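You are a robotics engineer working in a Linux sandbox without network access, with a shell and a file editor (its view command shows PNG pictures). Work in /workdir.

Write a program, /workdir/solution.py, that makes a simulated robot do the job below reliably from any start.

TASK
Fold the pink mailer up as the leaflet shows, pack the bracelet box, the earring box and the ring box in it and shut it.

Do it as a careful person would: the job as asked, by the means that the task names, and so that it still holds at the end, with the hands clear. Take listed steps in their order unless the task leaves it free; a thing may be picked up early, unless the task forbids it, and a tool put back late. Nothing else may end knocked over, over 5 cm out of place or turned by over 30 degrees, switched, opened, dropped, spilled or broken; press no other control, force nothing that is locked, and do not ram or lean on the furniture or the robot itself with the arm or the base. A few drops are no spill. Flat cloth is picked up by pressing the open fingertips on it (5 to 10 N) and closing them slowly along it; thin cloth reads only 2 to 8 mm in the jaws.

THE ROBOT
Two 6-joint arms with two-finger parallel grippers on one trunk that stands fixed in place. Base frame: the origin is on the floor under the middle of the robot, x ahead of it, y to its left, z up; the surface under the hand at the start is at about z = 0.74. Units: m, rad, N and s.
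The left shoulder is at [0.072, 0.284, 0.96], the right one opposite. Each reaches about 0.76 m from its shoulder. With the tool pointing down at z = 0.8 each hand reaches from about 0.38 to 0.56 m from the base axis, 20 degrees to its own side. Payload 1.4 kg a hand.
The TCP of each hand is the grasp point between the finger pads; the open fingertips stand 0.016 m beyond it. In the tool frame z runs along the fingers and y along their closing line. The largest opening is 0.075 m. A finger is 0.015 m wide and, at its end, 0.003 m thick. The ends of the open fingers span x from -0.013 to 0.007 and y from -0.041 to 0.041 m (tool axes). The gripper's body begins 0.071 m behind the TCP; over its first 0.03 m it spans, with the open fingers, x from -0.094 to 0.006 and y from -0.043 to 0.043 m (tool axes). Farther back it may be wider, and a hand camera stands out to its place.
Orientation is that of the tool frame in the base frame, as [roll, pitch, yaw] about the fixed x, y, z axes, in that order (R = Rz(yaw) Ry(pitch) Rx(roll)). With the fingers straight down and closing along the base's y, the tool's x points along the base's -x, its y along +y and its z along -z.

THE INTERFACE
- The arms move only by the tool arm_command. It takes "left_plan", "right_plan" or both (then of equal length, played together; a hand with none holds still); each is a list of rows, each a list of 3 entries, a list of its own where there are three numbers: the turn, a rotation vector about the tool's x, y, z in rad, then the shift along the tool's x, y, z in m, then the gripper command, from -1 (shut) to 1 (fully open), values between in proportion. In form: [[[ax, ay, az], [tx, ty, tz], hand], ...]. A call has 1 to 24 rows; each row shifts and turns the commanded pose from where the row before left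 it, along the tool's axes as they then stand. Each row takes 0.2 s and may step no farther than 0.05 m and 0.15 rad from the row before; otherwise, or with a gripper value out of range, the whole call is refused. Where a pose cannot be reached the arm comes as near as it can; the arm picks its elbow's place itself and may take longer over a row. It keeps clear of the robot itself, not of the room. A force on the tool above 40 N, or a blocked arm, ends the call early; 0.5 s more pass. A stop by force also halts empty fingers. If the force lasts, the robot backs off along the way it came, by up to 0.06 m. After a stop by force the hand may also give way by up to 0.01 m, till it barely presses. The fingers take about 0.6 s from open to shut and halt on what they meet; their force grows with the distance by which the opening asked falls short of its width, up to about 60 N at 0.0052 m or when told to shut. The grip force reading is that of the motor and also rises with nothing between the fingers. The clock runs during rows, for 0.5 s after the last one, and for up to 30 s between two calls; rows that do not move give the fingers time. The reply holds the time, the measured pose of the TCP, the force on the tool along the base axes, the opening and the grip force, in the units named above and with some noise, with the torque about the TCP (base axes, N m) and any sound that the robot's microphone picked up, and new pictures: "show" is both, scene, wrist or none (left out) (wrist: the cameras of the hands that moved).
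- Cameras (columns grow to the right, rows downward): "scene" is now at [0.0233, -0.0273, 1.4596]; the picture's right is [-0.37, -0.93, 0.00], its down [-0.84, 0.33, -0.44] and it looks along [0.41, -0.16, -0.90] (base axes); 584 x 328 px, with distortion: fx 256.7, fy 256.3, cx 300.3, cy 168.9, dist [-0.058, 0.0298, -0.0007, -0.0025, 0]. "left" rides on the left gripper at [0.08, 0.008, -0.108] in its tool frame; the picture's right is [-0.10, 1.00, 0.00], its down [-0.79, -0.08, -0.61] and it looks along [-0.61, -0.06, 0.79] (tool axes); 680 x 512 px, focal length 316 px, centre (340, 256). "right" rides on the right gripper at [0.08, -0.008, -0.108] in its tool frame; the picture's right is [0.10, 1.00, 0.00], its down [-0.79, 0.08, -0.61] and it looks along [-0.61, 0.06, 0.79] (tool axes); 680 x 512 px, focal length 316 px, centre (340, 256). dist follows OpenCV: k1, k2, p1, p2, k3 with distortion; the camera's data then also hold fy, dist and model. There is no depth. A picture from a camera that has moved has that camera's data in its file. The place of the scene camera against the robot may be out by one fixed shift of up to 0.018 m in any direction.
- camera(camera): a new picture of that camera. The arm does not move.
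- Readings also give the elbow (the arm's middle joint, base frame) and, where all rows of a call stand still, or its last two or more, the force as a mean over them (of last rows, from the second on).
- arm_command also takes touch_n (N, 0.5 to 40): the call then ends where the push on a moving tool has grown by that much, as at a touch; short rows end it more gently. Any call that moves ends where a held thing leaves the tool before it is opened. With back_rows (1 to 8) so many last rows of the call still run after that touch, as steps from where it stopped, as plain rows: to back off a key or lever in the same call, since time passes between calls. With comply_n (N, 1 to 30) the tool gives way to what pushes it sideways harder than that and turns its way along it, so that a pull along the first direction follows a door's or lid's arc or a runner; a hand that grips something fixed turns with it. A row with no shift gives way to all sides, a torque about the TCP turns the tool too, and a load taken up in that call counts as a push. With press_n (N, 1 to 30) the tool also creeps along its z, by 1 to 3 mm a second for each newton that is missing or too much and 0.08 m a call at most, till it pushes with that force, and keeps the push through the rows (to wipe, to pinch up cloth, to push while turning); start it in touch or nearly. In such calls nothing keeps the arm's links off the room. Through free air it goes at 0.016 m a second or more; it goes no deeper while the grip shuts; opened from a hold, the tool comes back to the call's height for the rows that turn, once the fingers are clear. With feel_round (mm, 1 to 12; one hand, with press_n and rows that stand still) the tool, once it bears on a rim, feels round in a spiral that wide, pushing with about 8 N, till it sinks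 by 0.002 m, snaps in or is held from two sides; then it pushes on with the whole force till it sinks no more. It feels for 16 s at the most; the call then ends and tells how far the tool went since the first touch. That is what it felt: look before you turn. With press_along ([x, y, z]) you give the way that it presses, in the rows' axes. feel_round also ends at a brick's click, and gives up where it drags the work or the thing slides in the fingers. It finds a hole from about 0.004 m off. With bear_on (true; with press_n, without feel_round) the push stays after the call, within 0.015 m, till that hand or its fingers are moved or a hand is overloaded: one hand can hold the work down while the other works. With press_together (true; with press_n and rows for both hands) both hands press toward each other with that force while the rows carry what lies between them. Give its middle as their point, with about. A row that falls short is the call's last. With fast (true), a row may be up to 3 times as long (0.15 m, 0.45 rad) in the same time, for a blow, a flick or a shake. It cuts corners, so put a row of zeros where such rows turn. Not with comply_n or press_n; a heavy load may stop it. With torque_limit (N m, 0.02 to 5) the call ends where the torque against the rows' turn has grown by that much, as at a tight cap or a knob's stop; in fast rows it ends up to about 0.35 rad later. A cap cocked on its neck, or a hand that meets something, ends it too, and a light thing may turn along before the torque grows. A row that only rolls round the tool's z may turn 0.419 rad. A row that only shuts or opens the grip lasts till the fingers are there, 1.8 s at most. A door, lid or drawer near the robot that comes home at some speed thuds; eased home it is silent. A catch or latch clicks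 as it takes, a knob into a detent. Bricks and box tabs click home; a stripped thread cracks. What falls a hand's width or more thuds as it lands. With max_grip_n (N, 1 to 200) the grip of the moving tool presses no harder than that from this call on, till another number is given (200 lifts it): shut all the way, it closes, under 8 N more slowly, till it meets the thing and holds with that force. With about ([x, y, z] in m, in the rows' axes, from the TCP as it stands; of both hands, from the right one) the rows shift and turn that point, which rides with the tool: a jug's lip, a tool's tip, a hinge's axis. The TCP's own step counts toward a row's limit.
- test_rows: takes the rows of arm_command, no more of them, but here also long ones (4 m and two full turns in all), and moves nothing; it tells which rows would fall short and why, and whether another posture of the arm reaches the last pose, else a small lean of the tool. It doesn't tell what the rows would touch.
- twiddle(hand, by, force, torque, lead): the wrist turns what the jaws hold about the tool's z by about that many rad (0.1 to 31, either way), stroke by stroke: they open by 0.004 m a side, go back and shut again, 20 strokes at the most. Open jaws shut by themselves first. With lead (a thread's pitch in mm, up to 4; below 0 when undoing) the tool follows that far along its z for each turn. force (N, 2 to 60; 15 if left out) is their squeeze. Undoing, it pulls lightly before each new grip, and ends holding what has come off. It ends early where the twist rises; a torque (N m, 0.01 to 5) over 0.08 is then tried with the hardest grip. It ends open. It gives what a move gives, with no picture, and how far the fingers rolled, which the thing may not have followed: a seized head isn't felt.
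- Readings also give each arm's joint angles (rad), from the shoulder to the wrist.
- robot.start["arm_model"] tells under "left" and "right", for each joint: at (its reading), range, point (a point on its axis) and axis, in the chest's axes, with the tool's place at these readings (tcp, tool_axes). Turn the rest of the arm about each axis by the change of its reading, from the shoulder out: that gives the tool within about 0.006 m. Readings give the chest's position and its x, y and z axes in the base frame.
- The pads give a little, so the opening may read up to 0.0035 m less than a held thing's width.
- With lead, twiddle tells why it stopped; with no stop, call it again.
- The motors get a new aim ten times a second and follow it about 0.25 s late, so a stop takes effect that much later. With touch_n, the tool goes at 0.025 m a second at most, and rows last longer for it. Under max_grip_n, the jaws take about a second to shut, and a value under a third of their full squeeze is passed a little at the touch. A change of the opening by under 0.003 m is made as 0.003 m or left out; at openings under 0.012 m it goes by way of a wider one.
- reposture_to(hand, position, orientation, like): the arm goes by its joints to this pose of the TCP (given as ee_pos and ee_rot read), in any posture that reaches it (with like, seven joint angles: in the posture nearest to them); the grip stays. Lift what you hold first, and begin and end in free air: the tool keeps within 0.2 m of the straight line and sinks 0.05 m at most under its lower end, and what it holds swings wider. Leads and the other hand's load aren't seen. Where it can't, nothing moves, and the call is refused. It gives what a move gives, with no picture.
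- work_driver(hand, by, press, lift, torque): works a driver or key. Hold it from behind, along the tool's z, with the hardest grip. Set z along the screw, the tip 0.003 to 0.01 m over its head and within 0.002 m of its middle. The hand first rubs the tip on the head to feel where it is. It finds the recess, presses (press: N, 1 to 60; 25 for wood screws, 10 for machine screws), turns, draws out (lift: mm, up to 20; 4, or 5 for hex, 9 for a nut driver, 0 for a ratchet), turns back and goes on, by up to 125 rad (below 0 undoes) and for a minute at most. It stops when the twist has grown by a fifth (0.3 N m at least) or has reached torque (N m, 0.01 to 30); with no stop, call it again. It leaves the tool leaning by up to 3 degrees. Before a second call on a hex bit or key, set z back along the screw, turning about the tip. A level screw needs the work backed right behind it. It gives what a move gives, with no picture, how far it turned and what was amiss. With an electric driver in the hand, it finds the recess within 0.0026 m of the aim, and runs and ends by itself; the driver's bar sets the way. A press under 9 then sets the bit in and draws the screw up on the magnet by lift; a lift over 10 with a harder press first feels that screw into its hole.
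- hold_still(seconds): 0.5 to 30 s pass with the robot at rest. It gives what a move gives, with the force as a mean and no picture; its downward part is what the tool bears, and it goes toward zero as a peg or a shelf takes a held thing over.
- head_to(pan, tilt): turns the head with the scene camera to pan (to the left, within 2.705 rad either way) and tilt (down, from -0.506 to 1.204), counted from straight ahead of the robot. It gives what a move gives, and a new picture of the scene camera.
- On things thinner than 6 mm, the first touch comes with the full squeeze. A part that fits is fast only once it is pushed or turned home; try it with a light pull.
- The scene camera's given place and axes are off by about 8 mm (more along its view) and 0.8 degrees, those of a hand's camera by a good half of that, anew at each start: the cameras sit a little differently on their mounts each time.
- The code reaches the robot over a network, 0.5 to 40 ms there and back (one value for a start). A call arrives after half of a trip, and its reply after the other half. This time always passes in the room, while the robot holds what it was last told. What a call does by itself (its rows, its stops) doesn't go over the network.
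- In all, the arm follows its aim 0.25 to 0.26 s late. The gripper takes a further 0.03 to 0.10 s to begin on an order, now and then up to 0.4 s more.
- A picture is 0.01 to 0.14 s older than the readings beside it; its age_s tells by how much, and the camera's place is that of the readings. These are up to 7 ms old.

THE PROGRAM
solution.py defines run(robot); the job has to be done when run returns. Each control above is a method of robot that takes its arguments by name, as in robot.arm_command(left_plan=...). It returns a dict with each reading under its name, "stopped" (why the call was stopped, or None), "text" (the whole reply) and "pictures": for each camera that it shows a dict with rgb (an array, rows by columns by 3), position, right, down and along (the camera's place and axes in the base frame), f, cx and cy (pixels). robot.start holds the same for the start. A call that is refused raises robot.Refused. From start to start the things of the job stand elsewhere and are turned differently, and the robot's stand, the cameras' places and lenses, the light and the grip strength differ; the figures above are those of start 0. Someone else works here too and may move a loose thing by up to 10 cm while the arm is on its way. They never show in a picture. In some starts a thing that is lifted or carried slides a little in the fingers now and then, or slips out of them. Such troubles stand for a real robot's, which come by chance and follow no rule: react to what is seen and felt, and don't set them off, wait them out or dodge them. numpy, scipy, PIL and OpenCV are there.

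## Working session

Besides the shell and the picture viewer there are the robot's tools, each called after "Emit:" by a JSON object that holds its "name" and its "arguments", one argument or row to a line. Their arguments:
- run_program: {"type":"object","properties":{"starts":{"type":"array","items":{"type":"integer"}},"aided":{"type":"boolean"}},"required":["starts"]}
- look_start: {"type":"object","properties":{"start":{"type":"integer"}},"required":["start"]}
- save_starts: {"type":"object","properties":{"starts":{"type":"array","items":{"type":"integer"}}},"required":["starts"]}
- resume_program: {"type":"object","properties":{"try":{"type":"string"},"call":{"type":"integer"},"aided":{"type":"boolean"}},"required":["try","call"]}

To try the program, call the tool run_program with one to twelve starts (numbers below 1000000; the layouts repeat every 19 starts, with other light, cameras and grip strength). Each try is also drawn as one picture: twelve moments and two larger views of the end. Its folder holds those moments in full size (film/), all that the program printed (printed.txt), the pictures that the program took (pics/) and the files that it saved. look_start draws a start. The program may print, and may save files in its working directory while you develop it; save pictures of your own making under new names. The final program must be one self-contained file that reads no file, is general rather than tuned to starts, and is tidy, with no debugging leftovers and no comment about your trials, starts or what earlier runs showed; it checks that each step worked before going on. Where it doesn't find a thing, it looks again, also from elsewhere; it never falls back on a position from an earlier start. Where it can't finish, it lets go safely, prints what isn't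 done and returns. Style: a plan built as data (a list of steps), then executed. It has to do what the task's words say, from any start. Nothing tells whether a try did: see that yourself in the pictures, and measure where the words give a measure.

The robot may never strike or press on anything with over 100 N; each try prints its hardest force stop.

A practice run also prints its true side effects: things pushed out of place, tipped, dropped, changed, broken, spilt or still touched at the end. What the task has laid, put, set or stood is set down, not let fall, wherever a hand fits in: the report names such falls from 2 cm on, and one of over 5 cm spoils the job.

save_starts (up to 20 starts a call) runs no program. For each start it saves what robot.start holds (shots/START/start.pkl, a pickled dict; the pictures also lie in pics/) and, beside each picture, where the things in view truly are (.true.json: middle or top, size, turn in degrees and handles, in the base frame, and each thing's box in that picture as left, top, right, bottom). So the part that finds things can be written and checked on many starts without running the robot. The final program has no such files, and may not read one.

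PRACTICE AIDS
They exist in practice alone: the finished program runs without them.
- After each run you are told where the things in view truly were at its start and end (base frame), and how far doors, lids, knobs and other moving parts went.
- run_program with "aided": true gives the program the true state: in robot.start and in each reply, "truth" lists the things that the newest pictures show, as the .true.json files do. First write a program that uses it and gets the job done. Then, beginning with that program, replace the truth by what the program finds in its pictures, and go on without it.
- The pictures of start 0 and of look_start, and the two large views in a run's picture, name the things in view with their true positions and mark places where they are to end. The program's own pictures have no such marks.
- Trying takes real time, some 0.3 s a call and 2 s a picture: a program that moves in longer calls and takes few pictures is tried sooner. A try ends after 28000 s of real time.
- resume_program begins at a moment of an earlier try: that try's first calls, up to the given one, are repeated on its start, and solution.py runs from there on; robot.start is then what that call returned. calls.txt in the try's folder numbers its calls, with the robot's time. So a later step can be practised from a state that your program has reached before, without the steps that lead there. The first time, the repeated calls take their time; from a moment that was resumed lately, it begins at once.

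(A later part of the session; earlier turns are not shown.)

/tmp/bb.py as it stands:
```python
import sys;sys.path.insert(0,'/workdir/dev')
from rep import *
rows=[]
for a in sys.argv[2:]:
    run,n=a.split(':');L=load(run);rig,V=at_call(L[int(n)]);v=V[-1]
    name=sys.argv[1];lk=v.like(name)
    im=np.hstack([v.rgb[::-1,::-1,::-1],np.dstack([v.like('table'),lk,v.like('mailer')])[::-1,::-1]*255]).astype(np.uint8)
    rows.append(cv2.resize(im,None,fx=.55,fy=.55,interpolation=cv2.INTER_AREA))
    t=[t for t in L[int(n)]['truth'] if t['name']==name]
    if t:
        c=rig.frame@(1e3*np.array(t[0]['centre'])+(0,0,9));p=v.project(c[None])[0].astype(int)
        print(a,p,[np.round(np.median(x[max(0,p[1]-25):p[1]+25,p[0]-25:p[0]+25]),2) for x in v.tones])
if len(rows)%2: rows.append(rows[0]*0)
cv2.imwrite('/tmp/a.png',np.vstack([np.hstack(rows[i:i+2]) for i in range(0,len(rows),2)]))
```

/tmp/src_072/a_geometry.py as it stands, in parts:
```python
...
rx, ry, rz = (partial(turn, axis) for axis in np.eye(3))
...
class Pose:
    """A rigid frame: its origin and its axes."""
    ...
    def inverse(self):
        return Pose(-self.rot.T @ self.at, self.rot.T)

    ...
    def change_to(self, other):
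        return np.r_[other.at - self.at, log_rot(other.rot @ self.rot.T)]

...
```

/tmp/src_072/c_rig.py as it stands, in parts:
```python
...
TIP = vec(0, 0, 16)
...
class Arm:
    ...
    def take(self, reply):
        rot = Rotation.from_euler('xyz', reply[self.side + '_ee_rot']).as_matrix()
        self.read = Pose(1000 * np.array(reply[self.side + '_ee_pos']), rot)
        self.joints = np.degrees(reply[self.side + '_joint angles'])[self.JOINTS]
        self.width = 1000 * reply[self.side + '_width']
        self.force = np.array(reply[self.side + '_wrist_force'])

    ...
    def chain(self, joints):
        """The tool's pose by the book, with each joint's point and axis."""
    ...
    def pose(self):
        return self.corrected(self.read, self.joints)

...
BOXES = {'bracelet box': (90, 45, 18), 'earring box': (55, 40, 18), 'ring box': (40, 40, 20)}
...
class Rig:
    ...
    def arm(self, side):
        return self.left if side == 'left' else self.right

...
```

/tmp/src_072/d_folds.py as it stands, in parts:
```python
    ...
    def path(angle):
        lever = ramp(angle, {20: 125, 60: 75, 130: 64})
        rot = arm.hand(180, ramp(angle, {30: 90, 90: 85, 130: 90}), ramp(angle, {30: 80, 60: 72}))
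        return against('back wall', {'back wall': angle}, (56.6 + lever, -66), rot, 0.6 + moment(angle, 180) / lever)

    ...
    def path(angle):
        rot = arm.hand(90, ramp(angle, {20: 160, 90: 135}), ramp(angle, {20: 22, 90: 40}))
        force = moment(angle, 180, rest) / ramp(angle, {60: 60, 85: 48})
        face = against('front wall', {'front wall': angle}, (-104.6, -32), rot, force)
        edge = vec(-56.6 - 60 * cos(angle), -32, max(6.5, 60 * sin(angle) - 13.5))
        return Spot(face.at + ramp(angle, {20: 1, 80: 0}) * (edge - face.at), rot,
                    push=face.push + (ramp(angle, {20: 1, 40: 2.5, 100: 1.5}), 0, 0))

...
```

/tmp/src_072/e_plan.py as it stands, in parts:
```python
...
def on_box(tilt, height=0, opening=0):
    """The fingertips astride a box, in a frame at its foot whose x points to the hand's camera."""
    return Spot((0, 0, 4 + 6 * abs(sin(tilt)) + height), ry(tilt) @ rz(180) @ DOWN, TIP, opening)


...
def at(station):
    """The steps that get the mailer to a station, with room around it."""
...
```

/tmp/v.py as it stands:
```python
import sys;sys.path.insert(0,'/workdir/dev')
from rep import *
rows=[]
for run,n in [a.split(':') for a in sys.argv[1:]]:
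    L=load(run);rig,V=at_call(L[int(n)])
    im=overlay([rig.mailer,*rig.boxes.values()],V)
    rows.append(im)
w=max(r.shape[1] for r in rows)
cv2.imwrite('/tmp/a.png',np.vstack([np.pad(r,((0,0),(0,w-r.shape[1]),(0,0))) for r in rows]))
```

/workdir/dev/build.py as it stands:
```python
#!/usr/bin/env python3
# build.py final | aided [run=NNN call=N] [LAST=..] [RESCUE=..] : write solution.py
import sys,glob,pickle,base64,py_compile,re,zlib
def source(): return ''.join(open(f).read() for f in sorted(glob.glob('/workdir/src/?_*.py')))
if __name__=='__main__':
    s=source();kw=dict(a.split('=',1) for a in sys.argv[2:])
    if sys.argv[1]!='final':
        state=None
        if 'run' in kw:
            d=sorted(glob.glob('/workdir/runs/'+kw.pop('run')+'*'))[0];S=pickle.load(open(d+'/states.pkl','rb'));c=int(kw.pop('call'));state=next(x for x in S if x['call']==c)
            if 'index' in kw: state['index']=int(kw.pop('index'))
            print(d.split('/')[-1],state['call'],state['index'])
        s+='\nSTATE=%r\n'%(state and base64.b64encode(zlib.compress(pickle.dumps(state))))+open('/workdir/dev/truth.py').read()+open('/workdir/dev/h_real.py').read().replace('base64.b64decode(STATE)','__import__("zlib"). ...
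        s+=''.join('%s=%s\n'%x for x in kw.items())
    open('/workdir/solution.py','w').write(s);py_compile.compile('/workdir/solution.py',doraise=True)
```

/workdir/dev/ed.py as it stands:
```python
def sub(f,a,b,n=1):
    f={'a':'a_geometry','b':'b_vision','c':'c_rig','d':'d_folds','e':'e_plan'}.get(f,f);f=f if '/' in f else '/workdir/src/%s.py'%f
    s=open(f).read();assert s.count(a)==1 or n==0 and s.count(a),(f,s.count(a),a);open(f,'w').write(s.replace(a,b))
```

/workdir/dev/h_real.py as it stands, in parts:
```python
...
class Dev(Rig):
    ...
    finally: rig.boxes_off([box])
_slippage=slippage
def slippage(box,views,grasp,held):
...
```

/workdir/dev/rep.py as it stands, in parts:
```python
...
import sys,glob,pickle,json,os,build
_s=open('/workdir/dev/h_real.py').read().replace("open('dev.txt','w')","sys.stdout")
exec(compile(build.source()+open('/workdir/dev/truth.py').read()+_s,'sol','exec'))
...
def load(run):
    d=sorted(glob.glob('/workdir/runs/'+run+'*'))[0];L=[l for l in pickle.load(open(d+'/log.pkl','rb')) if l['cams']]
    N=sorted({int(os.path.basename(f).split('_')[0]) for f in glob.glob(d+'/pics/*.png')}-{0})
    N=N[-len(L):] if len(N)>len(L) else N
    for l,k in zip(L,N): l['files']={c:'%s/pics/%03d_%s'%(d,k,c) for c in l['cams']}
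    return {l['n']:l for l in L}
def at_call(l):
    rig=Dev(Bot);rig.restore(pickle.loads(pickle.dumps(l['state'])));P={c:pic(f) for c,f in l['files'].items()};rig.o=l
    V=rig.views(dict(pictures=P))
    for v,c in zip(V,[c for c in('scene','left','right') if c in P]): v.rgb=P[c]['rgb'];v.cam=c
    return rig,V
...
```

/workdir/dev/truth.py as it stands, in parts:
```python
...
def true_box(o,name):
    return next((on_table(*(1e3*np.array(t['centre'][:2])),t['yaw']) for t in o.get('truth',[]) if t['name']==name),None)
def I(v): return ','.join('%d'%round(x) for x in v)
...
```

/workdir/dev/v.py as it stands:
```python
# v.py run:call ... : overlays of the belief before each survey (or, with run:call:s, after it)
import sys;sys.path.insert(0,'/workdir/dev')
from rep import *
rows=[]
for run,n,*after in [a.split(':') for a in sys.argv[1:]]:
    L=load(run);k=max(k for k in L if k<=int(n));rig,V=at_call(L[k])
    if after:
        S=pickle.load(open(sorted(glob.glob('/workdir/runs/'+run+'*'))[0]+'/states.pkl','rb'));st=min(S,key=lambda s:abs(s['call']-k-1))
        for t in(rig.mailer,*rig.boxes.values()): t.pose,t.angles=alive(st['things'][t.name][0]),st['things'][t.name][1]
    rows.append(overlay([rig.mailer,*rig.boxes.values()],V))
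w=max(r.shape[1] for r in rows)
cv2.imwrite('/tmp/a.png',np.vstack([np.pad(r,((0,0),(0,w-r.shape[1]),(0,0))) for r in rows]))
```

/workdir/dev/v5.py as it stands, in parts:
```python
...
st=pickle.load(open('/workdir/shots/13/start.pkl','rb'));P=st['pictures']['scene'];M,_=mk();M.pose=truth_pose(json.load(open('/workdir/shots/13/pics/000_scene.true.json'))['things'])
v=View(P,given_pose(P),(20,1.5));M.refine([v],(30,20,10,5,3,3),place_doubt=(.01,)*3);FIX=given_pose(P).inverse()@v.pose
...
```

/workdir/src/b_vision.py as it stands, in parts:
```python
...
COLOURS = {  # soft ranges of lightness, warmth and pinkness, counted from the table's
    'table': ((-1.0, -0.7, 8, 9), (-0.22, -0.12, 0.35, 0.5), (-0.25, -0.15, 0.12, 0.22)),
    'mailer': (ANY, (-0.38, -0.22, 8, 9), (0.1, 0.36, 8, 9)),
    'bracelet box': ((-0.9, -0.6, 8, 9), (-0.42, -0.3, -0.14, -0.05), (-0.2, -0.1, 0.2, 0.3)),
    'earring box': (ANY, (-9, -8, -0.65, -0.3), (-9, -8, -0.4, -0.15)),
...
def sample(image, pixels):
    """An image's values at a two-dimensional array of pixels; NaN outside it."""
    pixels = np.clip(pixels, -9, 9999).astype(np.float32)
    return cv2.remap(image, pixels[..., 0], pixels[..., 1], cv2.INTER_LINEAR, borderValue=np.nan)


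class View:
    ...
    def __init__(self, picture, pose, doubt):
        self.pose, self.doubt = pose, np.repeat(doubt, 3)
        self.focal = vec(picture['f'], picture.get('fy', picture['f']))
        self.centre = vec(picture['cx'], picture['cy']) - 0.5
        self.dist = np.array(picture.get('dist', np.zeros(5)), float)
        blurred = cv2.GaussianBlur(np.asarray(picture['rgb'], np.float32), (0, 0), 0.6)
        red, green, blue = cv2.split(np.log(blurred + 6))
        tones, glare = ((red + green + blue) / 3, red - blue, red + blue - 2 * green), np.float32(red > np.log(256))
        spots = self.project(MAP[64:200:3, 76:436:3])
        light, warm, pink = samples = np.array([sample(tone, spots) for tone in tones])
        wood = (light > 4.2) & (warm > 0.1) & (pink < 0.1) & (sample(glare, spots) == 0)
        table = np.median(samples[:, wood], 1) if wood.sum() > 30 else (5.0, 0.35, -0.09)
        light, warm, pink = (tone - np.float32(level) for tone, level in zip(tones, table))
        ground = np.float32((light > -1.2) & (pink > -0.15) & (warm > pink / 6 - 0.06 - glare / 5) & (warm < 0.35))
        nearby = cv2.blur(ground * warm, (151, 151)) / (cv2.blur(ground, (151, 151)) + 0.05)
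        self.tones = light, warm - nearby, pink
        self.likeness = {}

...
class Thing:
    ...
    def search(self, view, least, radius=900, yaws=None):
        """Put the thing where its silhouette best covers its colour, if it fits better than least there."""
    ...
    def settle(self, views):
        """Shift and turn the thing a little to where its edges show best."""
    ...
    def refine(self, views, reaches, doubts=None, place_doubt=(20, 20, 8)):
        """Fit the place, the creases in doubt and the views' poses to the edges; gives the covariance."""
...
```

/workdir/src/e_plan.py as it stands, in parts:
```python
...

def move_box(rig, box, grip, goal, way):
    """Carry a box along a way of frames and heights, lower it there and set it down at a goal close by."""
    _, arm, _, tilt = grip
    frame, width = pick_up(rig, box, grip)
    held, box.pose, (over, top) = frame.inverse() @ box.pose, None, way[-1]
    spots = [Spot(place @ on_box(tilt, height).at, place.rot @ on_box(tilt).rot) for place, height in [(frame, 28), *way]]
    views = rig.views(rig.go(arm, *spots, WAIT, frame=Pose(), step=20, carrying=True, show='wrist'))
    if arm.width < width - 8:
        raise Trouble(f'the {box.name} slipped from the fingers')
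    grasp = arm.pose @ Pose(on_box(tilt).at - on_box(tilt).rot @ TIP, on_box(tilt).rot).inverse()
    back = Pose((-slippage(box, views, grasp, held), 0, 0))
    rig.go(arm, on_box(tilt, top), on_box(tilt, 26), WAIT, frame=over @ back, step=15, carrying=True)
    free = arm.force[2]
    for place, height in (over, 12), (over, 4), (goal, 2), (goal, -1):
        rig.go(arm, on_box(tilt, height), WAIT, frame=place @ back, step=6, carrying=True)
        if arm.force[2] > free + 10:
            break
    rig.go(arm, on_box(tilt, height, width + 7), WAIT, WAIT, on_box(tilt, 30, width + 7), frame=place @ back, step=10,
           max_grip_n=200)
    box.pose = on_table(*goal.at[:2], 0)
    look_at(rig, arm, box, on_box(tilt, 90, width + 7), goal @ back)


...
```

```bash
cd /workdir/dev; python3 - <<'E'
from ed import *
sub('b',"(-0.22, -0.12, 0.35, 0.5)","(-0.18, -0.09, 0.35, 0.5)")
sub('b',"((-0.9, -0.6, 8, 9), (-0.42, -0.3, -0.14, -0.05)","((-1.15, -0.85, 8, 9), (-0.38, -0.27, -0.14, -0.06)")
E
cat > /tmp/be.py <<'E'
import sys;sys.path.insert(0,'/workdir/dev')
from rep import *
res={}
def truebox(rig,l,name):
    t=[t for t in l.get('truth',[]) if t['name']==name]
    if not t: return None
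    return Pose(rig.frame@(1e3*np.array(t[0]['centre'])-(0,0,BOXES[name][2]/2)),rig.frame.rot@true_box(l,name).rot)
def fitof(box,v,r):
    lo,hi=0,1.2;p=box.pose
    for _ in range(5):
        box.pose=p
        if box.search(v,(lo+hi)/2,r): lo=(lo+hi)/2
        else: hi=(lo+hi)/2
    box.pose=p;return lo
for d in sorted(glob.glob('/workdir/runs/'+sys.argv[1]+'*')):
    run=os.path.basename(d);L=load(run)
    for n,l in L.items():
        if l['by'] not in('look_at','move_box'): continue
        rig,V=at_call(l);v=V[-1];arm=rig.arm(v.cam)
        T={name:truebox(rig,l,name) for name in BOXES};T={k:t for k,t in T.items() if t}
        if not T: continue
        name=min(T,key=lambda k:np.linalg.norm((T[k].at-arm.pose@TIP)[:2]));box=rig.boxes[name];T=T[name]
        if l['by']=='look_at':
            if box.pose is None or (run[-2:] in('31','33') and n>30): continue
            f=fitof(box,v,130)
            if box.search(v,0,130): box.settle(V);box.refine(V,(3,2,2))
            e=T.change_to(box.pose)[[0,1,5]];e[2]=(e[2]+45)%90-45
            res.setdefault((name,'tray' if T.at[2]>741.5 else 'table'),[]).append((f,*np.abs(e)))
            if f<.3 or (np.abs(e)>(8,8,4)).any(): print(run,n,name,'%.2f'%f,e,int(T.at[2]-740))
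        else:
            z=arm.pose.rot[:,2];tilt=np.degrees(np.arcsin(arm.pose.rot[2,0]));best=None
            for tl in(28,10,-8,-15):
                g=arm.pose@Pose(on_box(tl).at-on_box(tl).rot@TIP,on_box(tl).rot).inverse()
                if best is None or g.rot[2,2]>best.rot[2,2]: best=g
            q=round(best.change_to(T)[5]/90)*90
            r=_slippage(box,V,best,Pose(rot=rz(q)));t=(best.inverse()@T.at)
            res.setdefault((name,'slip'),[]).append((r-t[0],))
            if abs(r-t[0])>4: print(run,n,name,'slip',r,t)
for k,a in res.items(): print(k,len(a),*np.percentile(a,(0,10,50,90,100),axis=0).T.round(2).tolist())
E
sed -i 's/^_s=open/_s=open/' rep.py; time python3 /tmp/be.py 072 2>&1 | sed 's/_slippage/x/' | tail -40
```

```text
Traceback (most recent call last):
  File "/tmp/be.py", line 36, in <module>
    r=x(box,V,best,Pose(rot=rz(q)));t=(best.inverse()@T.at)
      ^^^^^^^^^
NameError: name 'x' is not defined. Did you mean: 'slippage'?
real	0m2.878s
user	0m2.948s
sys	0m0.127s
```

```bash
cd /workdir/dev; sed -i 's/r=_slippage(/r=sys.modules["rep"]._slippage(/' /tmp/be.py; time python3 /tmp/be.py 072 2>&1 | tail -40
```

```text
072_start22 23 bracelet box 0.26 [2.8 2.  0. ] 0
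072_start22 32 bracelet box slip 2 [-2.1 -2.1 -1.1]
072_start22 346 bracelet box 0.26 [0.6 1.8 0.3] 3
072_start30 25 bracelet box slip -8 [ 1.2 -0.8 -2. ]
072_start33 21 bracelet box 0.00 [ -50.  -105.9   -4.5] 0
('ring box', 'table') 43 [0.45, 0.49, 0.52, 0.6, 0.64] [0.0, 0.49, 1.33, 4.21, 5.35] [0.05, 0.68, 1.63, 3.76, 5.17] [0.01, 0.12, 0.36, 0.65, 1.01]
('ring box', 'slip') 17 [-3.84, -2.26, 0.1, 1.77, 2.8]
('bracelet box', 'table') 43 [0.0, 0.41, 0.52, 0.6, 0.68] [0.04, 0.35, 1.29, 2.97, 50.0] [0.07, 0.37, 1.76, 3.69, 105.94] [0.0, 0.05, 0.3, 0.73, 4.49]
('bracelet box', 'slip') 14 [-9.24, -2.52, 0.97, 2.7, 4.07]
('bracelet box', 'tray') 8 [0.26, 0.37, 0.49, 0.52, 0.52] [0.17, 0.3, 0.41, 0.85, 1.48] [0.88, 1.25, 2.26, 2.73, 3.21] [0.05, 0.1, 0.3, 0.47, 0.58]
('earring box', 'table') 37 [0.49, 0.56, 0.6, 0.64, 0.64] [0.09, 0.16, 0.83, 2.24, 3.22] [0.05, 0.83, 2.2, 3.78, 6.14] [0.01, 0.15, 0.51, 0.87, 1.17]
('earring box', 'slip') 15 [-3.32, -2.24, -0.03, 1.72, 3.59]
('earring box', 'tray') 8 [0.41, 0.41, 0.47, 0.49, 0.49] [0.01, 0.2, 0.85, 1.95, 2.21] [1.83, 2.81, 4.39, 5.41, 5.56] [0.16, 0.23, 0.5, 0.86, 1.25]
('ring box', 'tray') 8 [0.34, 0.34, 0.39, 0.45, 0.45] [0.08, 0.53, 1.17, 1.81, 2.65] [0.21, 0.78, 2.01, 4.3, 6.13] [0.01, 0.19, 0.68, 1.35, 2.25]
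real	2m15.757s
user	2m16.098s
sys	0m0.370s
```

```bash
cd /workdir/dev; python3 /tmp/bb.py "bracelet box" 072_start22:23 072_start30:25 072_start33:21 072_start22:346 
```

```text
072_start22:23 [399  42] [np.float32(-0.34), np.float32(-0.16), np.float32(0.03)]
072_start30:25 [340 243] [np.float32(-0.64), np.float32(-0.17), np.float32(0.03)]
072_start33:21 [331 137] [np.float32(0.84), np.float32(-0.1), np.float32(-0.04)]
072_start22:346 [333  93] [np.float32(-0.12), np.float32(-0.11), np.float32(0.01)]
```

View /tmp/a.png

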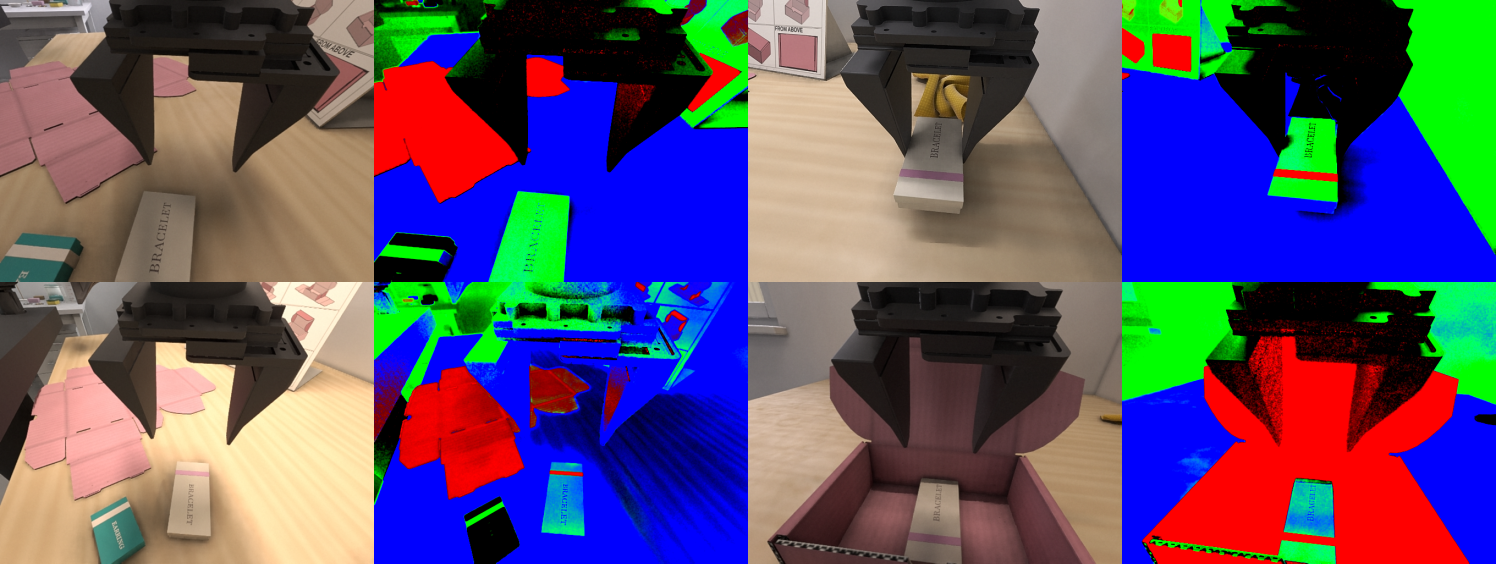

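```bash
cd /workdir/dev; python3 - <<'E'
from ed import *
sub('b',"(pink < 0.1) & (sample(glare, spots) == 0)\n","(pink < 0.1)\n")
sub('b',"""        tones, glare = ((red + green + blue) / 3, red - blue, red + blue - 2 * green), np.float32(red > np.log(256))
""","""        tones, glare = ((red + green + blue) / 3, red - blue, red + blue - 2 * green), red > np.log(256)
""")
sub('b',"(-0.38, -0.27, -0.14, -0.06)","(-0.38, -0.27, -0.13, -0.06)")
E
(python3 /tmp/be.py 072_start3 > /tmp/o1 2>&1 &  python3 /tmp/be.py 072_start22 >/tmp/o2 2>&1; wait); grep -v -e "'ring" -e "'earr" /tmp/o1 /tmp/o2 | cut -c1-200; sed -n '/\[4\] raise the back wall (try 0)/,/\[6\] slide/p' ../runs/072_start29/dev.txt | cut -c1-210
```

```text
/tmp/o1:072_start30 25 bracelet box slip -8 [ 1.2 -0.8 -2. ]
/tmp/o1:072_start33 21 bracelet box 0.00 [-1.2 -2.1  0. ] 0
/tmp/o1:072_start33 27 bracelet box 0.04 [-1.1 -2.1  0.4] 0
/tmp/o1:('bracelet box', 'table') 19 [0.0, 0.31, 0.52, 0.61, 0.68] [0.27, 0.79, 1.5, 2.49, 2.75] [0.19, 0.45, 2.09, 3.25, 3.83] [0.01, 0.03, 0.23, 0.51, 0.82]
/tmp/o1:('bracelet box', 'slip') 5 [-9.24, -5.6, 0.97, 1.93, 2.22]
/tmp/o1:('bracelet box', 'tray') 3 [0.41, 0.42, 0.45, 0.51, 0.52] [0.19, 0.22, 0.34, 0.39, 0.4] [2.13, 2.18, 2.39, 3.05, 3.21] [0.12, 0.18, 0.42, 0.54, 0.58]
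/tmp/o2:072_start22 23 bracelet box 0.26 [2.8 1.9 0. ] 0
/tmp/o2:072_start22 32 bracelet box slip 2 [-2.1 -2.1 -1.1]
/tmp/o2:('bracelet box', 'table') 7 [0.26, 0.35, 0.56, 0.6, 0.6] [0.98, 1.12, 1.4, 3.37, 4.24] [0.09, 0.26, 1.36, 2.06, 2.25] [0.02, 0.04, 0.28, 0.63, 0.65]
/tmp/o2:('bracelet box', 'slip') 2 [2.88, 3.0, 3.48, 3.96, 4.07]
/tmp/o2:('bracelet box', 'tray') 1 [0.34, 0.34, 0.34, 0.34, 0.34] [0.52, 0.52, 0.52, 0.52, 0.52] [1.79, 1.79, 1.79, 1.79, 1.79] [0.27, 0.27, 0.27, 0.27, 0.27]
 477s #188 [4] raise the back wall (try 0)
    189 484s pinned  l(-17,21,6) F(-5,1,15) w0.0 g39   :: 328,-58,-6 
    190 486s pinned  l(-17,21,5) F(-7,5,21) w0.0 g39   :: 328,-58,-6 
    191 489s raise_back_wall  r(179,-158,41) F(8,-4,-2) w0.0 g39  the right forearm leant on something, up to 15 N | stopped in row 11 (right hand): the arm was blocked; the commanded pose is now the measured o
   TROUBLE stopped in row 11 (right hand): the arm was blocked; the commanded pose is now the measured one
    192 491s let_go  l(-40,48,72) F(3,-4,-3) w0.0 g40  the right forearm leant on something, up to 5 N :: 329,-59,-6 
    193 492s let_go repo l(-40,48,72) F(1,-2,1) w0.0 g39   :: 329,-59,-6 
    194 494s let_go  r(176,-224,56) F(4,-5,-4) w0.0 g38   :: 329,-59,-6 
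    195 495s let_go repo r(177,-225,56) F(-5,4,2) w0.0 g38   :: 329,-59,-6 
    196 497s let_go  l(-67,76,138) F(2,0,-2) w0.0 g40   :: 329,-59,-6 
    197 498s let_go repo l(-66,75,138) F(0,-1,2) w0.0 g40   :: 329,-59,-6 
    198 500s let_go  r(172,-287,75) F(7,-6,-4) w0.0 g39   :: 329,-59,-6 
    199 501s let_go repo r(172,-287,75) F(-2,2,0) w0.0 g38   :: 329,-59,-6 
    200 506s survey  l(-10,216,150) F(-4,0,-1) w0.0 g40 r(-9,-215,150) F(0,-1,-1) w0.0 g39 s+r+l  :: 329,-59,-6 
   survey 5s #200 M 329,-59,-6 err [-2.  -0.8  0.2] Li=16 Ri=16 Rw=23 | b=23 f=18 
 506s #200 [4] slide the mailer into place (try 0)
    201 516s pinned  r(-5,-50,6) F(-2,-2,9) w0.0 g39   :: 329,-59,-6 
    202 518s pinned  r(-6,-50,5) F(0,-2,13) w0.0 g39   :: 329,-59,-6 
    203 520s slide_by_flap  l(0,219,18) F(0,0,3) w30.0 g0   :: 329,-59,-6 
    204 522s slide_by_flap  l(-1,193,27) F(4,2,-2) w30.0 g0   :: 329,-59,-6 
    205 523s slide_by_flap  l(-1,193,28) F(3,2,0) w2.1 g52   :: 329,-59,-6 Li=32 Lt=8
    206 525s pinned  r(-1,-63,100) F(-1,0,-3) w0.0 g38   :: 329,-60,-6 Li=31 Lt=8
    207 526s pinned repo r(-1,-62,100) F(0,-1,-1) w0.0 g39   :: 329,-60,-6 Li=31 Lt=8
    208 530s slide_by_flap  r(-10,-215,150) F(-4,2,-1) w0.0 g38   :: 328,-61,-6 Li=30 Lt=8
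    209 531s tow  l(15,213,32) F(-6,-1,3) w2.1 g52   :: 328,-40,-12 Li=27 Lo=4 Lt=7
    210 534s slide_by_flap  l(1,221,76) F(-2,-1,-2) w30.0 g0   :: 332,-45,-11 
    211 536s survey  l(-9,215,149) F(4,0,-1) w0.0 g40 r(-10,-215,149) F(1,1,-3) w0.0 g39 s+r+l  :: 333,-45,-11 
   survey 5s #211 M 333,-45,-11 err [-4.6 -1.3  0.2] f=19+61 Li=14+10 Ri=16+9 | Rw=22 b=-2 lid=2 OFF
 536s #211 [4] raise the back wall (try 1)
    212 546s pinned  l(-16,20,6) F(-5,8,15) w0.0 g40   :: 327,-44,-11 Li=14 Ri=16 b=23 f=19
    213 548s pinned  l(-16,20,5) F(-6,5,20) w0.0 g40   :: 327,-44,-11 Li=14 Ri=16 b=23 f=19
    214 551s raise_back_wall  r(178,-66,33) F(-2,0,2) w0.0 g39   :: 327,-44,-11 b=23 f=19
    215 556s raise_back_wall  r(16,-66,51) F(8,0,-1) w0.0 g39   :: 327,-44,-11 b=133 f=19 lid=-34
    216 566s raise_back_wall hold   :: 327,-44,-11 b=134 f=19 lid=-35
    217 568s raise_back_wall  r(89,-66,69) F(-1,0,2) w0.0 g39   :: 327,-44,-11 b=76 f=19 lid=-16
    218 569s raise_back_wall  r(99,-166,70) F(-4,4,2) w0.0 g39   :: 327,-44,-11 Ri=16 b=74 f=19
    219 571s pinned  l(-25,31,97) F(-1,0,-2) w0.0 g40   :: 328,-45,-11 Ri=16 b=74 f=19 lid=-16
    220 571s pinned repo l(-25,31,97) F(0,0,-1) w0.0 g40   :: 328,-45,-11 Ri=16 b=74 f=19 lid=-16
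    221 576s survey  l(-10,216,150) F(-4,0,0) w0.0 g40 r(-11,-215,151) F(-1,-1,-4) w0.0 g39 s+r+l  :: 328,-45,-11 Li=14 Ri=16
   survey 5s #221 M 328,-45,-11 err [-1.4 -1.1  0. ] Li=14 Ri=16 Rw=22 | b=74 f=80 lid=-16 
 576s #221 [6] slide the mailer into place (try 0)
```

```bash
cd /workdir/runs; grep -H "leant" 07*/dev.txt | sed 's/dev.txt//' | cut -c1-175 | head -40; cd ../dev; python3 v.py 072_start29:200:s 072_start29:211:s 072_start29:243:s
```

```text
070_start15/:    133 332s raise_back_wall  r(27,-63,51) F(9,-16,10) w0  the left forearm leant on something, up to 7 N :: 315,-21,-3 Lbe=-10 Rbe=-10 b=140 lid=-32
070_start15/:    135 344s raise_back_wall  r(89,-62,68) F(-3,1,2) w0  the left forearm leant on something, up to 12 N :: 317,-22,-3 Lbe=-9 Rbe=-9 b=139 lid=-30
070_start15/:    136 345s raise_back_wall  r(100,-163,69) F(-2,3,2) w0  the left forearm leant on something, up to 10 N :: 317,-22,-3 Lbe=-8 Rbe=-8 b=138 lid=-30
070_start15/:    137 346s pinned  l(-30,36,89) F(2,-1,-3) w0  the left forearm leant on something, up to 10 N :: 317,-22,-3 b=80 lid=-15
070_start4/:    181 432s raise_back_wall  r(26,-62,50) F(10,-12,9) w0  the left forearm leant on something, up to 6 N :: 343,-36,-5 Lbe=-12 Rbe=-12 b=141 lid=-34
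070_start4/:    183 443s raise_back_wall  r(89,-61,67) F(0,1,1) w0  the left forearm leant on something, up to 11 N :: 344,-37,-5 Lbe=-14 Rbe=-14 b=140 lid=-34
070_start4/:    184 444s raise_back_wall  r(99,-162,68) F(-3,3,3) w0  the left forearm leant on something, up to 10 N :: 345,-37,-5 Lbe=-12 Rbe=-12 b=139 lid=-33
070_start4/:    185 446s pinned  l(-32,35,86) F(0,0,-3) w0  the left forearm leant on something, up to 8 N :: 347,-37,-5 Lbe=-7 Rbe=-7 b=81 lid=-17
071_start1/:    129 317s raise_back_wall  r(16,-64,54) F(5,1,6) w0.0 g39  the left forearm leant on something, up to 4 N :: 318,-48,-9 b=135 lid=-32
071_start1/:    131 328s raise_back_wall  r(89,-66,67) F(-3,2,1) w0.0 g38  the left forearm leant on something, up to 7 N :: 318,-48,-9 b=77 lid=-14
071_start16/:    150 388s raise_back_wall  r(90,-67,68) F(-1,1,-1) w0.0 g39  the left forearm leant on something, up to 8 N :: 317,-30,-10 b=134 lid=-31
071_start16/:    151 390s raise_back_wall  r(100,-166,70) F(-1,2,0) w0.0 g39  the left forearm leant on something, up to 8 N :: 317,-30,-10 b=133 lid=-31
071_start16/:    152 391s pinned  l(-28,32,92) F(0,-1,-3) w0.0 g40  the left forearm leant on something, up to 7 N :: 317,-30,-10 b=76 lid=-16
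071_start4/:    181 464s raise_back_wall  r(89,-66,68) F(-4,2,3) w0.0 g39  the left forearm leant on something, up to 8 N :: 339,-40,-11 b=81 f=19 lid=-16
072_start19/:    145 359s raise_back_wall  r(177,-165,34) F(5,-4,-3) w0.0 g41  the right forearm leant on something, up to 29 N | stopped in row 11 (right hand): the arm was b
072_start19/:    157 390s raise_back_wall  r(177,-166,35) F(3,-2,-1) w0.0 g42  the right forearm leant on something, up to 32 N | stopped in row 11 (right hand): the arm was b
072_start19/:    158 392s let_go  l(-40,48,72) F(2,-4,-2) w0.0 g44  the right forearm leant on something, up to 4 N :: 323,-46,-8 
072_start19/:    159 392s let_go repo l(-40,48,72) F(0,-1,-1) w0.0 g45  the right forearm leant on something, up to 4 N :: 323,-46,-8 
072_start19/:    160 394s let_go  r(178,-187,45) F(6,-3,0) w0.0 g42  the right forearm leant on something, up to 10 N | stopped in row 6 (right hand): the arm was blocked; the
072_start19/:    161 396s let_go  l(-67,76,139) F(1,0,-4) w0.0 g44  the right forearm leant on something, up to 5 N :: 323,-46,-8 
072_start19/:    162 397s let_go repo l(-67,76,138) F(0,0,-2) w0.0 g44  the right forearm leant on something, up to 4 N :: 323,-46,-8 
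072_start19/:    168 419s raise_back_wall  r(179,-164,32) F(-5,5,3) w0.0 g42  the right forearm leant on something, up to 33 N | stopped in row 11 (right hand): the arm was bl
072_start19/:    171 424s let_go  r(178,-229,51) F(4,-1,-1) w0.0 g42  the right forearm leant on something, up to 9 N :: 324,-46,-8 
072_start19/:    180 449s raise_back_wall  r(174,-163,33) F(6,-6,-4) w0.0 g42  the right forearm leant on something, up to 34 N | stopped in row 11 (right hand): the arm was b
072_start19/:    183 454s let_go  r(173,-228,53) F(-4,4,2) w0.0 g41  the right forearm leant on something, up to 7 N :: 325,-47,-8 
072_start19/:    192 481s raise_back_wall  r(177,-164,34) F(5,-4,-2) w0.0 g41  the right forearm leant on something, up to 26 N | stopped in row 11 (right hand): the arm was b
072_start19/:    214 541s raise_back_wall  r(174,-165,34) F(-1,2,0) w0.0 g0  the right forearm leant on something, up to 13 N | stopped in row 11 (right hand): the force on th
072_start19/:    229 588s raise_back_wall  r(89,-66,68) F(-5,2,4) w0.0 g0  the left forearm leant on something, up to 9 N :: 331,-54,-10 b=133 lid=-30
072_start19/:    230 590s raise_back_wall  r(101,-165,69) F(-3,4,3) w0.0 g0  the left forearm leant on something, up to 7 N :: 331,-54,-10 b=132 lid=-29
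072_start19/:    231 591s pinned  l(-27,35,90) F(0,-1,-4) w0.0 g44  the left forearm leant on something, up to 7 N :: 330,-53,-10 b=76 lid=-14
072_start21/:    158 412s raise_back_wall  r(89,-66,67) F(-4,2,3) w0.0 g38  the left forearm leant on something, up to 8 N :: 351,-34,-7 b=77 lid=-16
072_start27/:    131 332s raise_back_wall  r(16,-66,55) F(7,-5,6) w0.0 g37  the left forearm leant on something, up to 4 N :: 312,-38,-10 b=136 lid=-33
072_start27/:    133 343s raise_back_wall  r(89,-66,69) F(-3,1,3) w0.0 g38  the left forearm leant on something, up to 9 N :: 313,-39,-10 b=78 lid=-15
072_start29/:    191 489s raise_back_wall  r(179,-158,41) F(8,-4,-2) w0.0 g39  the right forearm leant on something, up to 15 N | stopped in row 11 (right hand): the arm was b
072_start29/:    192 491s let_go  l(-40,48,72) F(3,-4,-3) w0.0 g40  the right forearm leant on something, up to 5 N :: 329,-59,-6 
072_start36/:    157 382s raise_back_wall  r(179,-67,31) F(3,-2,-2) w0.0 g44  the right forearm leant on something, up to 7 N :: 314,-44,-9 
072_start36/:    160 399s raise_back_wall  r(91,-67,67) F(0,-1,3) w0.0 g44  the left forearm leant on something, up to 8 N :: 314,-45,-9 b=77 lid=-14
```

View /tmp/a.png

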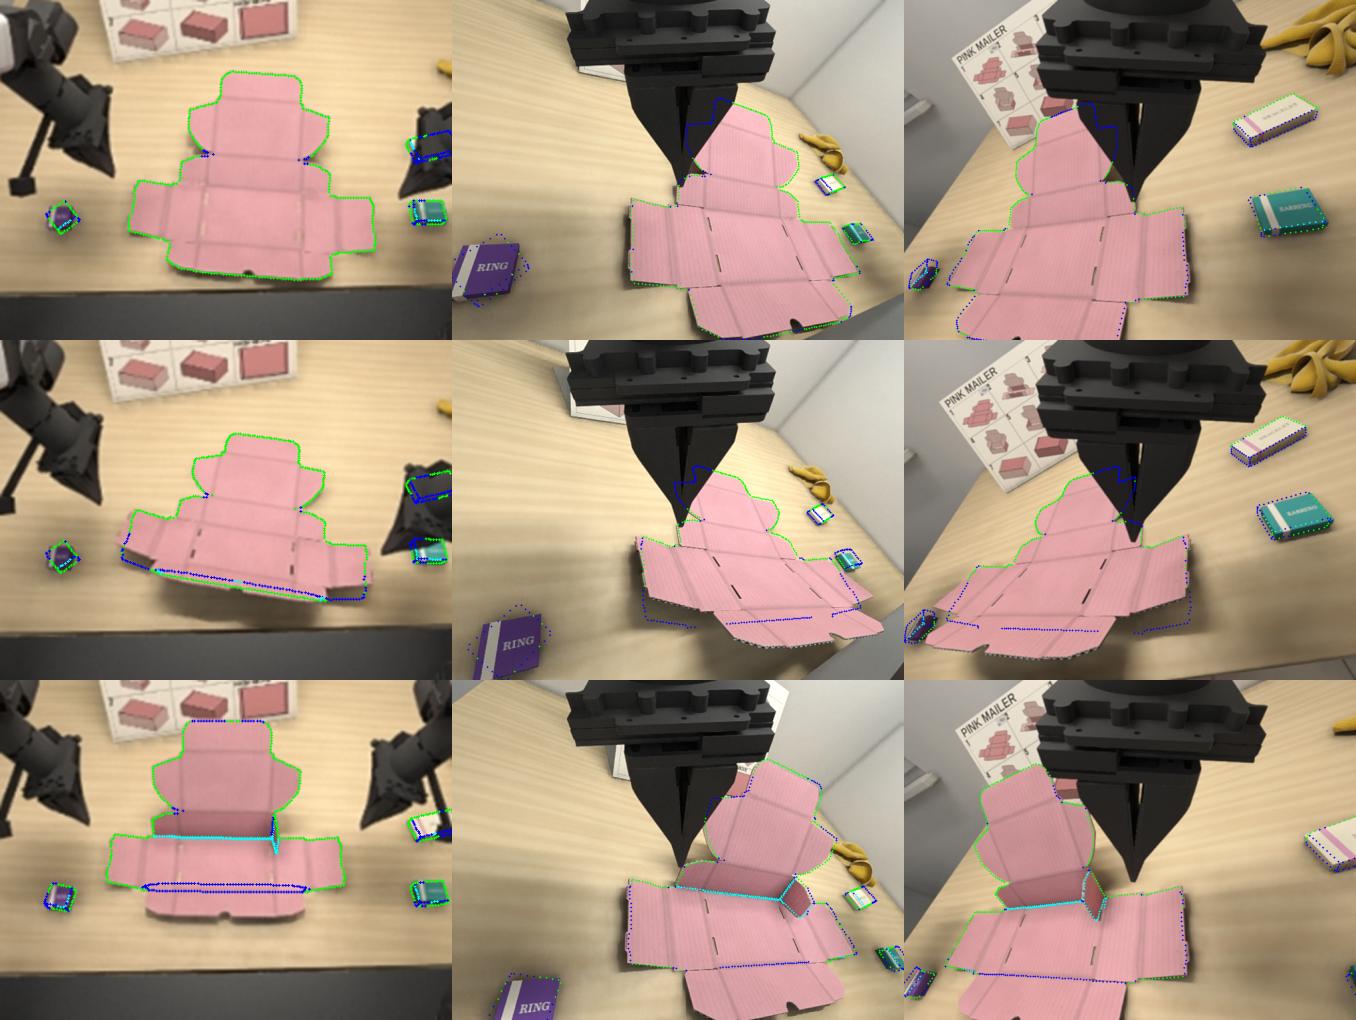

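```bash
cd /workdir/dev; cat > /tmp/fa.py <<'E'
import sys;sys.path.insert(0,'/workdir/dev')
from rep import *
for d in sorted(glob.glob('/workdir/runs/072*')):
    L=pickle.load(open(d+'/log.pkl','rb'));S=pickle.load(open(d+'/states.pkl','rb'));rig=Dev(Bot);a=rig.right;prev=None;k=0
    for l in L:
        if l['by']=='raise_back_wall' and prev!='raise_back_wall' and k<(2 if d[-2:] in('19','29') else 1):
            k+=1
            a.take(l);b,p,ax=a.chain(a.joints);st=[s for s in S if s['call']<l['n']][-1]
            print(d[-2:],l['n'],'lean' if 'leant' in l['text'] else '    ','elbow',I(p[2]),'|',I(p[3]),'|',I(p[4]),'|',I(p[5]),'tcp',I(b.at),'J',I(a.joints),[I(v[0][1][:2]) for n,v in st['things'].items() if n[0] in'be' and v[0]])
        prev=l['by']
E
python3 /tmp/fa.py; ls ../runs/072_start19/film; grep -n "raise the back" ../runs/072_start19/dev.txt
```

```text
19 145 lean elbow 326,-373,1028 | 519,-426,875 | 516,-426,791 | 488,-382,805 tcp 464,-249,779 J -15,75,66,69,13,-30 ['382,-448', '254,-433']
19 157 lean elbow 326,-374,1025 | 521,-430,875 | 517,-428,792 | 490,-385,805 tcp 466,-251,781 J -16,76,64,71,13,-31 ['382,-448', '254,-433']
21 155      elbow 330,-300,1045 | 507,-301,865 | 580,-301,823 | 549,-266,798 tcp 517,-133,777 J 0,71,78,-1,9,29 ['491,-413', '312,-332']
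22 182      elbow 329,-304,1048 | 492,-307,856 | 569,-308,822 | 543,-273,792 tcp 518,-139,772 J -1,70,83,-11,12,41 ['492,-430', '391,-397']
26 143      elbow 313,-303,1085 | 424,-305,858 | 507,-306,842 | 489,-272,806 tcp 475,-137,778 J -1,62,106,-38,15,43 ['324,-384', '250,-338']
27 130      elbow 314,-313,1081 | 443,-319,864 | 519,-323,828 | 492,-287,799 tcp 470,-152,780 J -3,63,100,-19,11,38 ['432,-417', '266,-337']
29 191 lean elbow 332,-373,999 | 544,-430,876 | 533,-427,793 | 506,-384,810 tcp 478,-251,784 J -15,81,52,83,14,-37 ['480,-423', '338,-381']
29 214      elbow 314,-317,1081 | 449,-326,869 | 525,-332,832 | 500,-295,803 tcp 481,-160,781 J -4,63,99,-17,12,37 ['480,-423', '340,-384']
30 133      elbow 327,-305,1053 | 490,-309,860 | 565,-311,823 | 538,-275,794 tcp 512,-141,774 J -1,69,84,-9,12,38 ['484,-412', '310,-335']
36 157 lean elbow 317,-317,1076 | 453,-327,864 | 526,-332,823 | 498,-295,797 tcp 475,-160,779 J -4,64,97,-14,10,33 ['349,-394', '249,-352']
37 129      elbow 323,-307,1064 | 470,-311,859 | 549,-313,832 | 526,-278,799 tcp 506,-143,776 J -1,67,91,-21,13,41 ['515,-462', '370,-427']
00_0s.png
01_52s.png
02_95s.png
03_178s.png
04_348s.png
05_466s.png
06_529s.png
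07_700s.png
08_896s.png
09_1041s.png
10_1100s.png
11_1183s.png
177: 348s #142 [4] raise the back wall (try 0)
192: 375s #154 [4] raise the back wall (try 1)
206: 404s #165 [4] raise the back wall (try 2)
221: 435s #177 [4] raise the back wall (try 3)
236: 466s #189 [4] raise the back wall (try 0)
263: 529s #211 [4] raise the back wall (try 1)
278: 557s #223 [4] raise the back wall (try 2)
```

```bash
cd /workdir/dev; cat h_dry.py
```

```text
#!/usr/bin/env python3
import sys,os,time,pickle,numpy as np
import build,lay2
G={'__name__':'sol'};exec(compile(build.source()+open('/workdir/dev/truth.py').read(),'sol','exec'),G);globals().update({k:v for k,v in G.items() if k[0]!='_'})
class Bot:
    start=pickle.load(open('/workdir/shots/13/start.pkl','rb'))
    class Refused(Exception): pass
CORN=np.array([(x,y,z) for x in(-94,6) for y in(-47,47) for z in(-85,-62)]+[(0,0,16)],float)
CAM=np.array([(x,y,z) for x in(-21,21) for y in(-21,21) for z in(-21,21)],float)@ry(-37).T+(88,0,-118)
class Dry(Rig):
    def reset(s): s.gap=0;s.margin=99;s.room=99;s.which=''
    def call(s,name,**k): return dict(stopped=None,text='',pictures={})
    def approach(s,arm,spot): s.go(arm,spot)
    def views(s,r): return []
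    def move(s,ways,frame=None,step=30,twist=7,**k):
        for a in ways:
            def solve(goal,joints,a=a):
                q,gap=Arm.solve(a,goal,joints);m=np.minimum(q-a.limits[:,0],a.limits[:,1]-q);s.gap=max(s.gap,gap)
                if m.min()<s.margin: s.margin=m.min();s.which=a.side[0]+str(m.argmin());f=sys._getframe(3);s.line=(f if f.f_code.co_name!='go' else f.f_back).f_lineno
                b=a.chain(q)[0];w=b@CORN;c=b@CAM;s.room=min(s.room,np.maximum(w[:,0]-184,w[:,2]-890).min(),np.maximum(c[:,0]-156,c[:,2]-845).min());a.last=q
                return q,min(gap,24)
            a.solve=solve;a.last=a.joints
        rows,aims=s.interpolate(ways,frame or s.mailer.pose,max(step,25),max(twist,7))
        for a in ways:
            del a.solve;a.told,a.opening=rows[a][-1];a.read=a.told;a.joints=a.last;a.aim=aims[a];a.width=60
def rig_at(pose,angles):
    r=Dry(Bot);r.reset()
    for a in r.arms: a.errors[6]=10
    r.mailer.pose=pose;r.mailer.angles.update(angles);r.latched={s for s in SIDES if r.upright(s)};r.stand_by(*r.arms);r.reset();return r
G['press']=lambda rig,arm,spot,force:(rig.go(arm,spot),spot.at-5*UP)[1]
A0={};A1={'right inner wall':18,'left inner wall':18,'right lid wing':16};A2={**A1,'front wall':22};A3={**A2,'back wall':74,'lid':-14};A4={**A3,'front wall':83}
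A5={**A4,**finished_side('right'),'back wall':86};A6={**A5,**finished_side('left')};A7={**A6,'right lid wing':92,'tuck flap':58}
STEPS={'lipR':(lambda r:lift_inner_wall(r,'right'),A0,0),'lipL':(lambda r:lift_inner_wall(r,'left'),A0,0),'wing':(lift_wing,A0,0),'crease':(crease_front_wall,A1,0),'bcrease':(crease_back_wall,A2,0),'back':(raise_back_wall,{**A2,'back wall':27},0),
 'towL':(lambda r:slide_by_flap(r,r.left,r.mailer.pose),A1,0),'towR':(lambda r:slide_by_flap(r,r.right,r.mailer.pose),A1,0),
 'front':(raise_front_wall,A3,1),'Rbe':(lambda r:fold_back_ear(r,'right'),A4,1),'Lbe':(lambda r:fold_back_ear(r,'left'),A4,1),'Rfe':(lambda r:fold_front_ear(r,'right'),A4,1),'Lfe':(lambda r:fold_front_ear(r,'left'),A4,1),
 'sideR':(lambda r:roll_side(r,'right'),A4,1),'sideL':(lambda r:roll_side(r,'left'),A5,1),'Rw':(crease_right_wing,A6,2),'tuck':(crease_tuck_flap,A6,2),'shut':(shut_lid,A7,2)}
def trial(name,x,y,yaw):
    f,A,_=STEPS[name];r=rig_at(on_table(x,y,yaw),A);f(r);return '%3s%4.0f%s%4.0f @%d'%('g%d'%r.gap if r.gap>1 else '',r.margin,r.which,r.room,r.line)
if __name__=='__main__':
    group=int(sys.argv[1]);poses=eval(sys.argv[2]);names=[n for n in STEPS if STEPS[n][2]==group] if group>=0 else sys.argv[3].split()
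    print(' '*14+''.join('%14s'%n for n in names))
    for p in poses: print('%14s'%I(p)+''.join(' '+trial(n,*p) for n in names),flush=True)
```

View /workdir/runs/072_start19/film/06_529s.png

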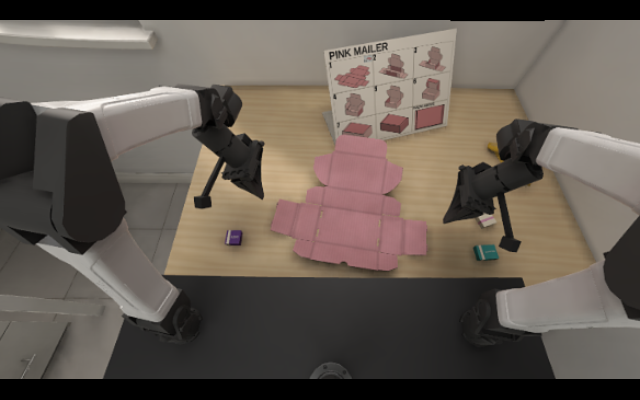

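```bash
cd /workdir/dev; python3 - <<'E'
from ed import *
f='/workdir/dev/h_dry.py'
sub(f,"s.room=99;s.which=''","s.room=99;s.which='';s.low=999")
sub(f,"b=a.chain(q)[0];w=","b,P,_=a.chain(q);s.low=min(s.low,P[3:6,2].min()-740 if 0 else P[4,2]-740);w=")
sub(f,"%4.0f @%d'%('g%d'%r.gap if r.gap>1 else '',r.margin,r.which,r.room,r.line)","%4.0f w%-3d'%('g%d'%r.gap if r.gap>1 else '',r.margin,r.which,r.room,r.low)")
E
P="[(327,-30,-11),(313,-55,-17),(313,-55,-5),(341,-55,-5),(313,-5,-17),(341,-5,-5),(364,-55,-5),(364,-5,-17),(333,-46,-8)]"
(python3 h_dry.py 0 "$P" > /tmp/o1 & python3 h_dry.py 1 "[(402,0,0),(380,-25,7),(424,25,-7),(380,25,-7),(424,-25,7)]" >/tmp/o2; python3 h_dry.py 2 "[(368,-22,0),(356,-36,3),(380,-8,-3)]" >>/tmp/o2; wait); cat /tmp/o1 /tmp/o2
```

```text
                        lipR          lipL          wing        crease       bcrease          back          towL          towR
   327,-30,-11      20r3  27 w129      17l3  61 w135      21r3  81 w148      13r2  16 w135       9r2  14 w135       8r4  14 w53       32l3  41 w127      29l3  17 w106
   313,-55,-17      31r2  -1 w175      15l3  57 w136      26r3  66 w145       8r2   6 w134       0r2   7 w134       8r4  -4 w47       31r2  32 w128      30l3   5 w105
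    313,-55,-5      27r3  22 w131      14l3  38 w139      35r3  83 w152      16r2  -1 w130      12r2   6 w130  g2   0r3   6 w43       31r3  49 w133      22r3  39 w103
    341,-55,-5      25r3  42 w132      12l3  66 w140      32r3  99 w155      20r2  27 w131      19r2  26 w131  g5   0r3  26 w48       31r3  68 w133      34l3  30 w123
    313,-5,-17      34r2  -1 w174      27l3  57 w138      11r3  67 w142       8r2   6 w140       1r2   7 w140       8r4  -5 w71       22l3  32 w123      24l5   5 w110
     341,-5,-5      16r3  42 w131      18l3  66 w134      12r3  99 w151      20r2  28 w137      18r3  27 w137       8r4  27 w56       34l3  68 w127      30l3  30 w130
    364,-55,-5      23r3  65 w133      13l3  90 w148      28r3  99 w156      23r3  51 w132      23r3  42 w132  g8   0r3  42 w53       31r3  86 w134      32l3  53 w125
    364,-5,-17      14r3  31 w135      23l3  99 w141      13r3  94 w160      15r2  54 w142      10r3  48 w142       8r4  47 w80       13l3  63 w124      22l5  20 w113
    333,-46,-8      23r3  30 w130      12l3  62 w134      27r3  84 w151      16r2  21 w133      14r2  19 w133       8r4  19 w46       33r3  50 w131      25r3  41 w104
                       front           Rbe           Lbe           Rfe           Lfe         sideR         sideL
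       402,0,0      33l3   3 w198      29r3  99 w150      29l3  99 w150      18r5  72 w203      18l5  72 w203      18l5  79 w105      32r3  79 w105
     380,-25,7      25r2 -23 w199      23r3  91 w145      20l5  79 w153      26r3  62 w205       1l5  58 w201       3l5  66 w99       25r3  42 w112
     424,25,-7      22l3  23 w198      20l3  99 w154      18l3  99 w146       6r5  84 w201      21l3  99 w206      20l3  82 w114      12l3  99 w101
     380,25,-7      27l3 -21 w196      20r5  79 w153      23l3  91 w145       1r5  58 w200      26l3  62 w205      25l3  42 w112      19l3  66 w99 
     424,-25,7      23r3  22 w200      18r3  99 w146      20r3  99 w154      21r3  99 w205       6l5  84 w201       6l5  99 w101      20r3  82 w114
                          Rw          tuck          shut
     368,-22,0       7r3  99 w169      14r3  99 w218      11l2  17 w129
     356,-36,3       0r3  99 w164      10r3  99 w224       9l2   6 w124
     380,-8,-3       3r5  99 w174       6l3  99 w210       1l3  31 w132
```

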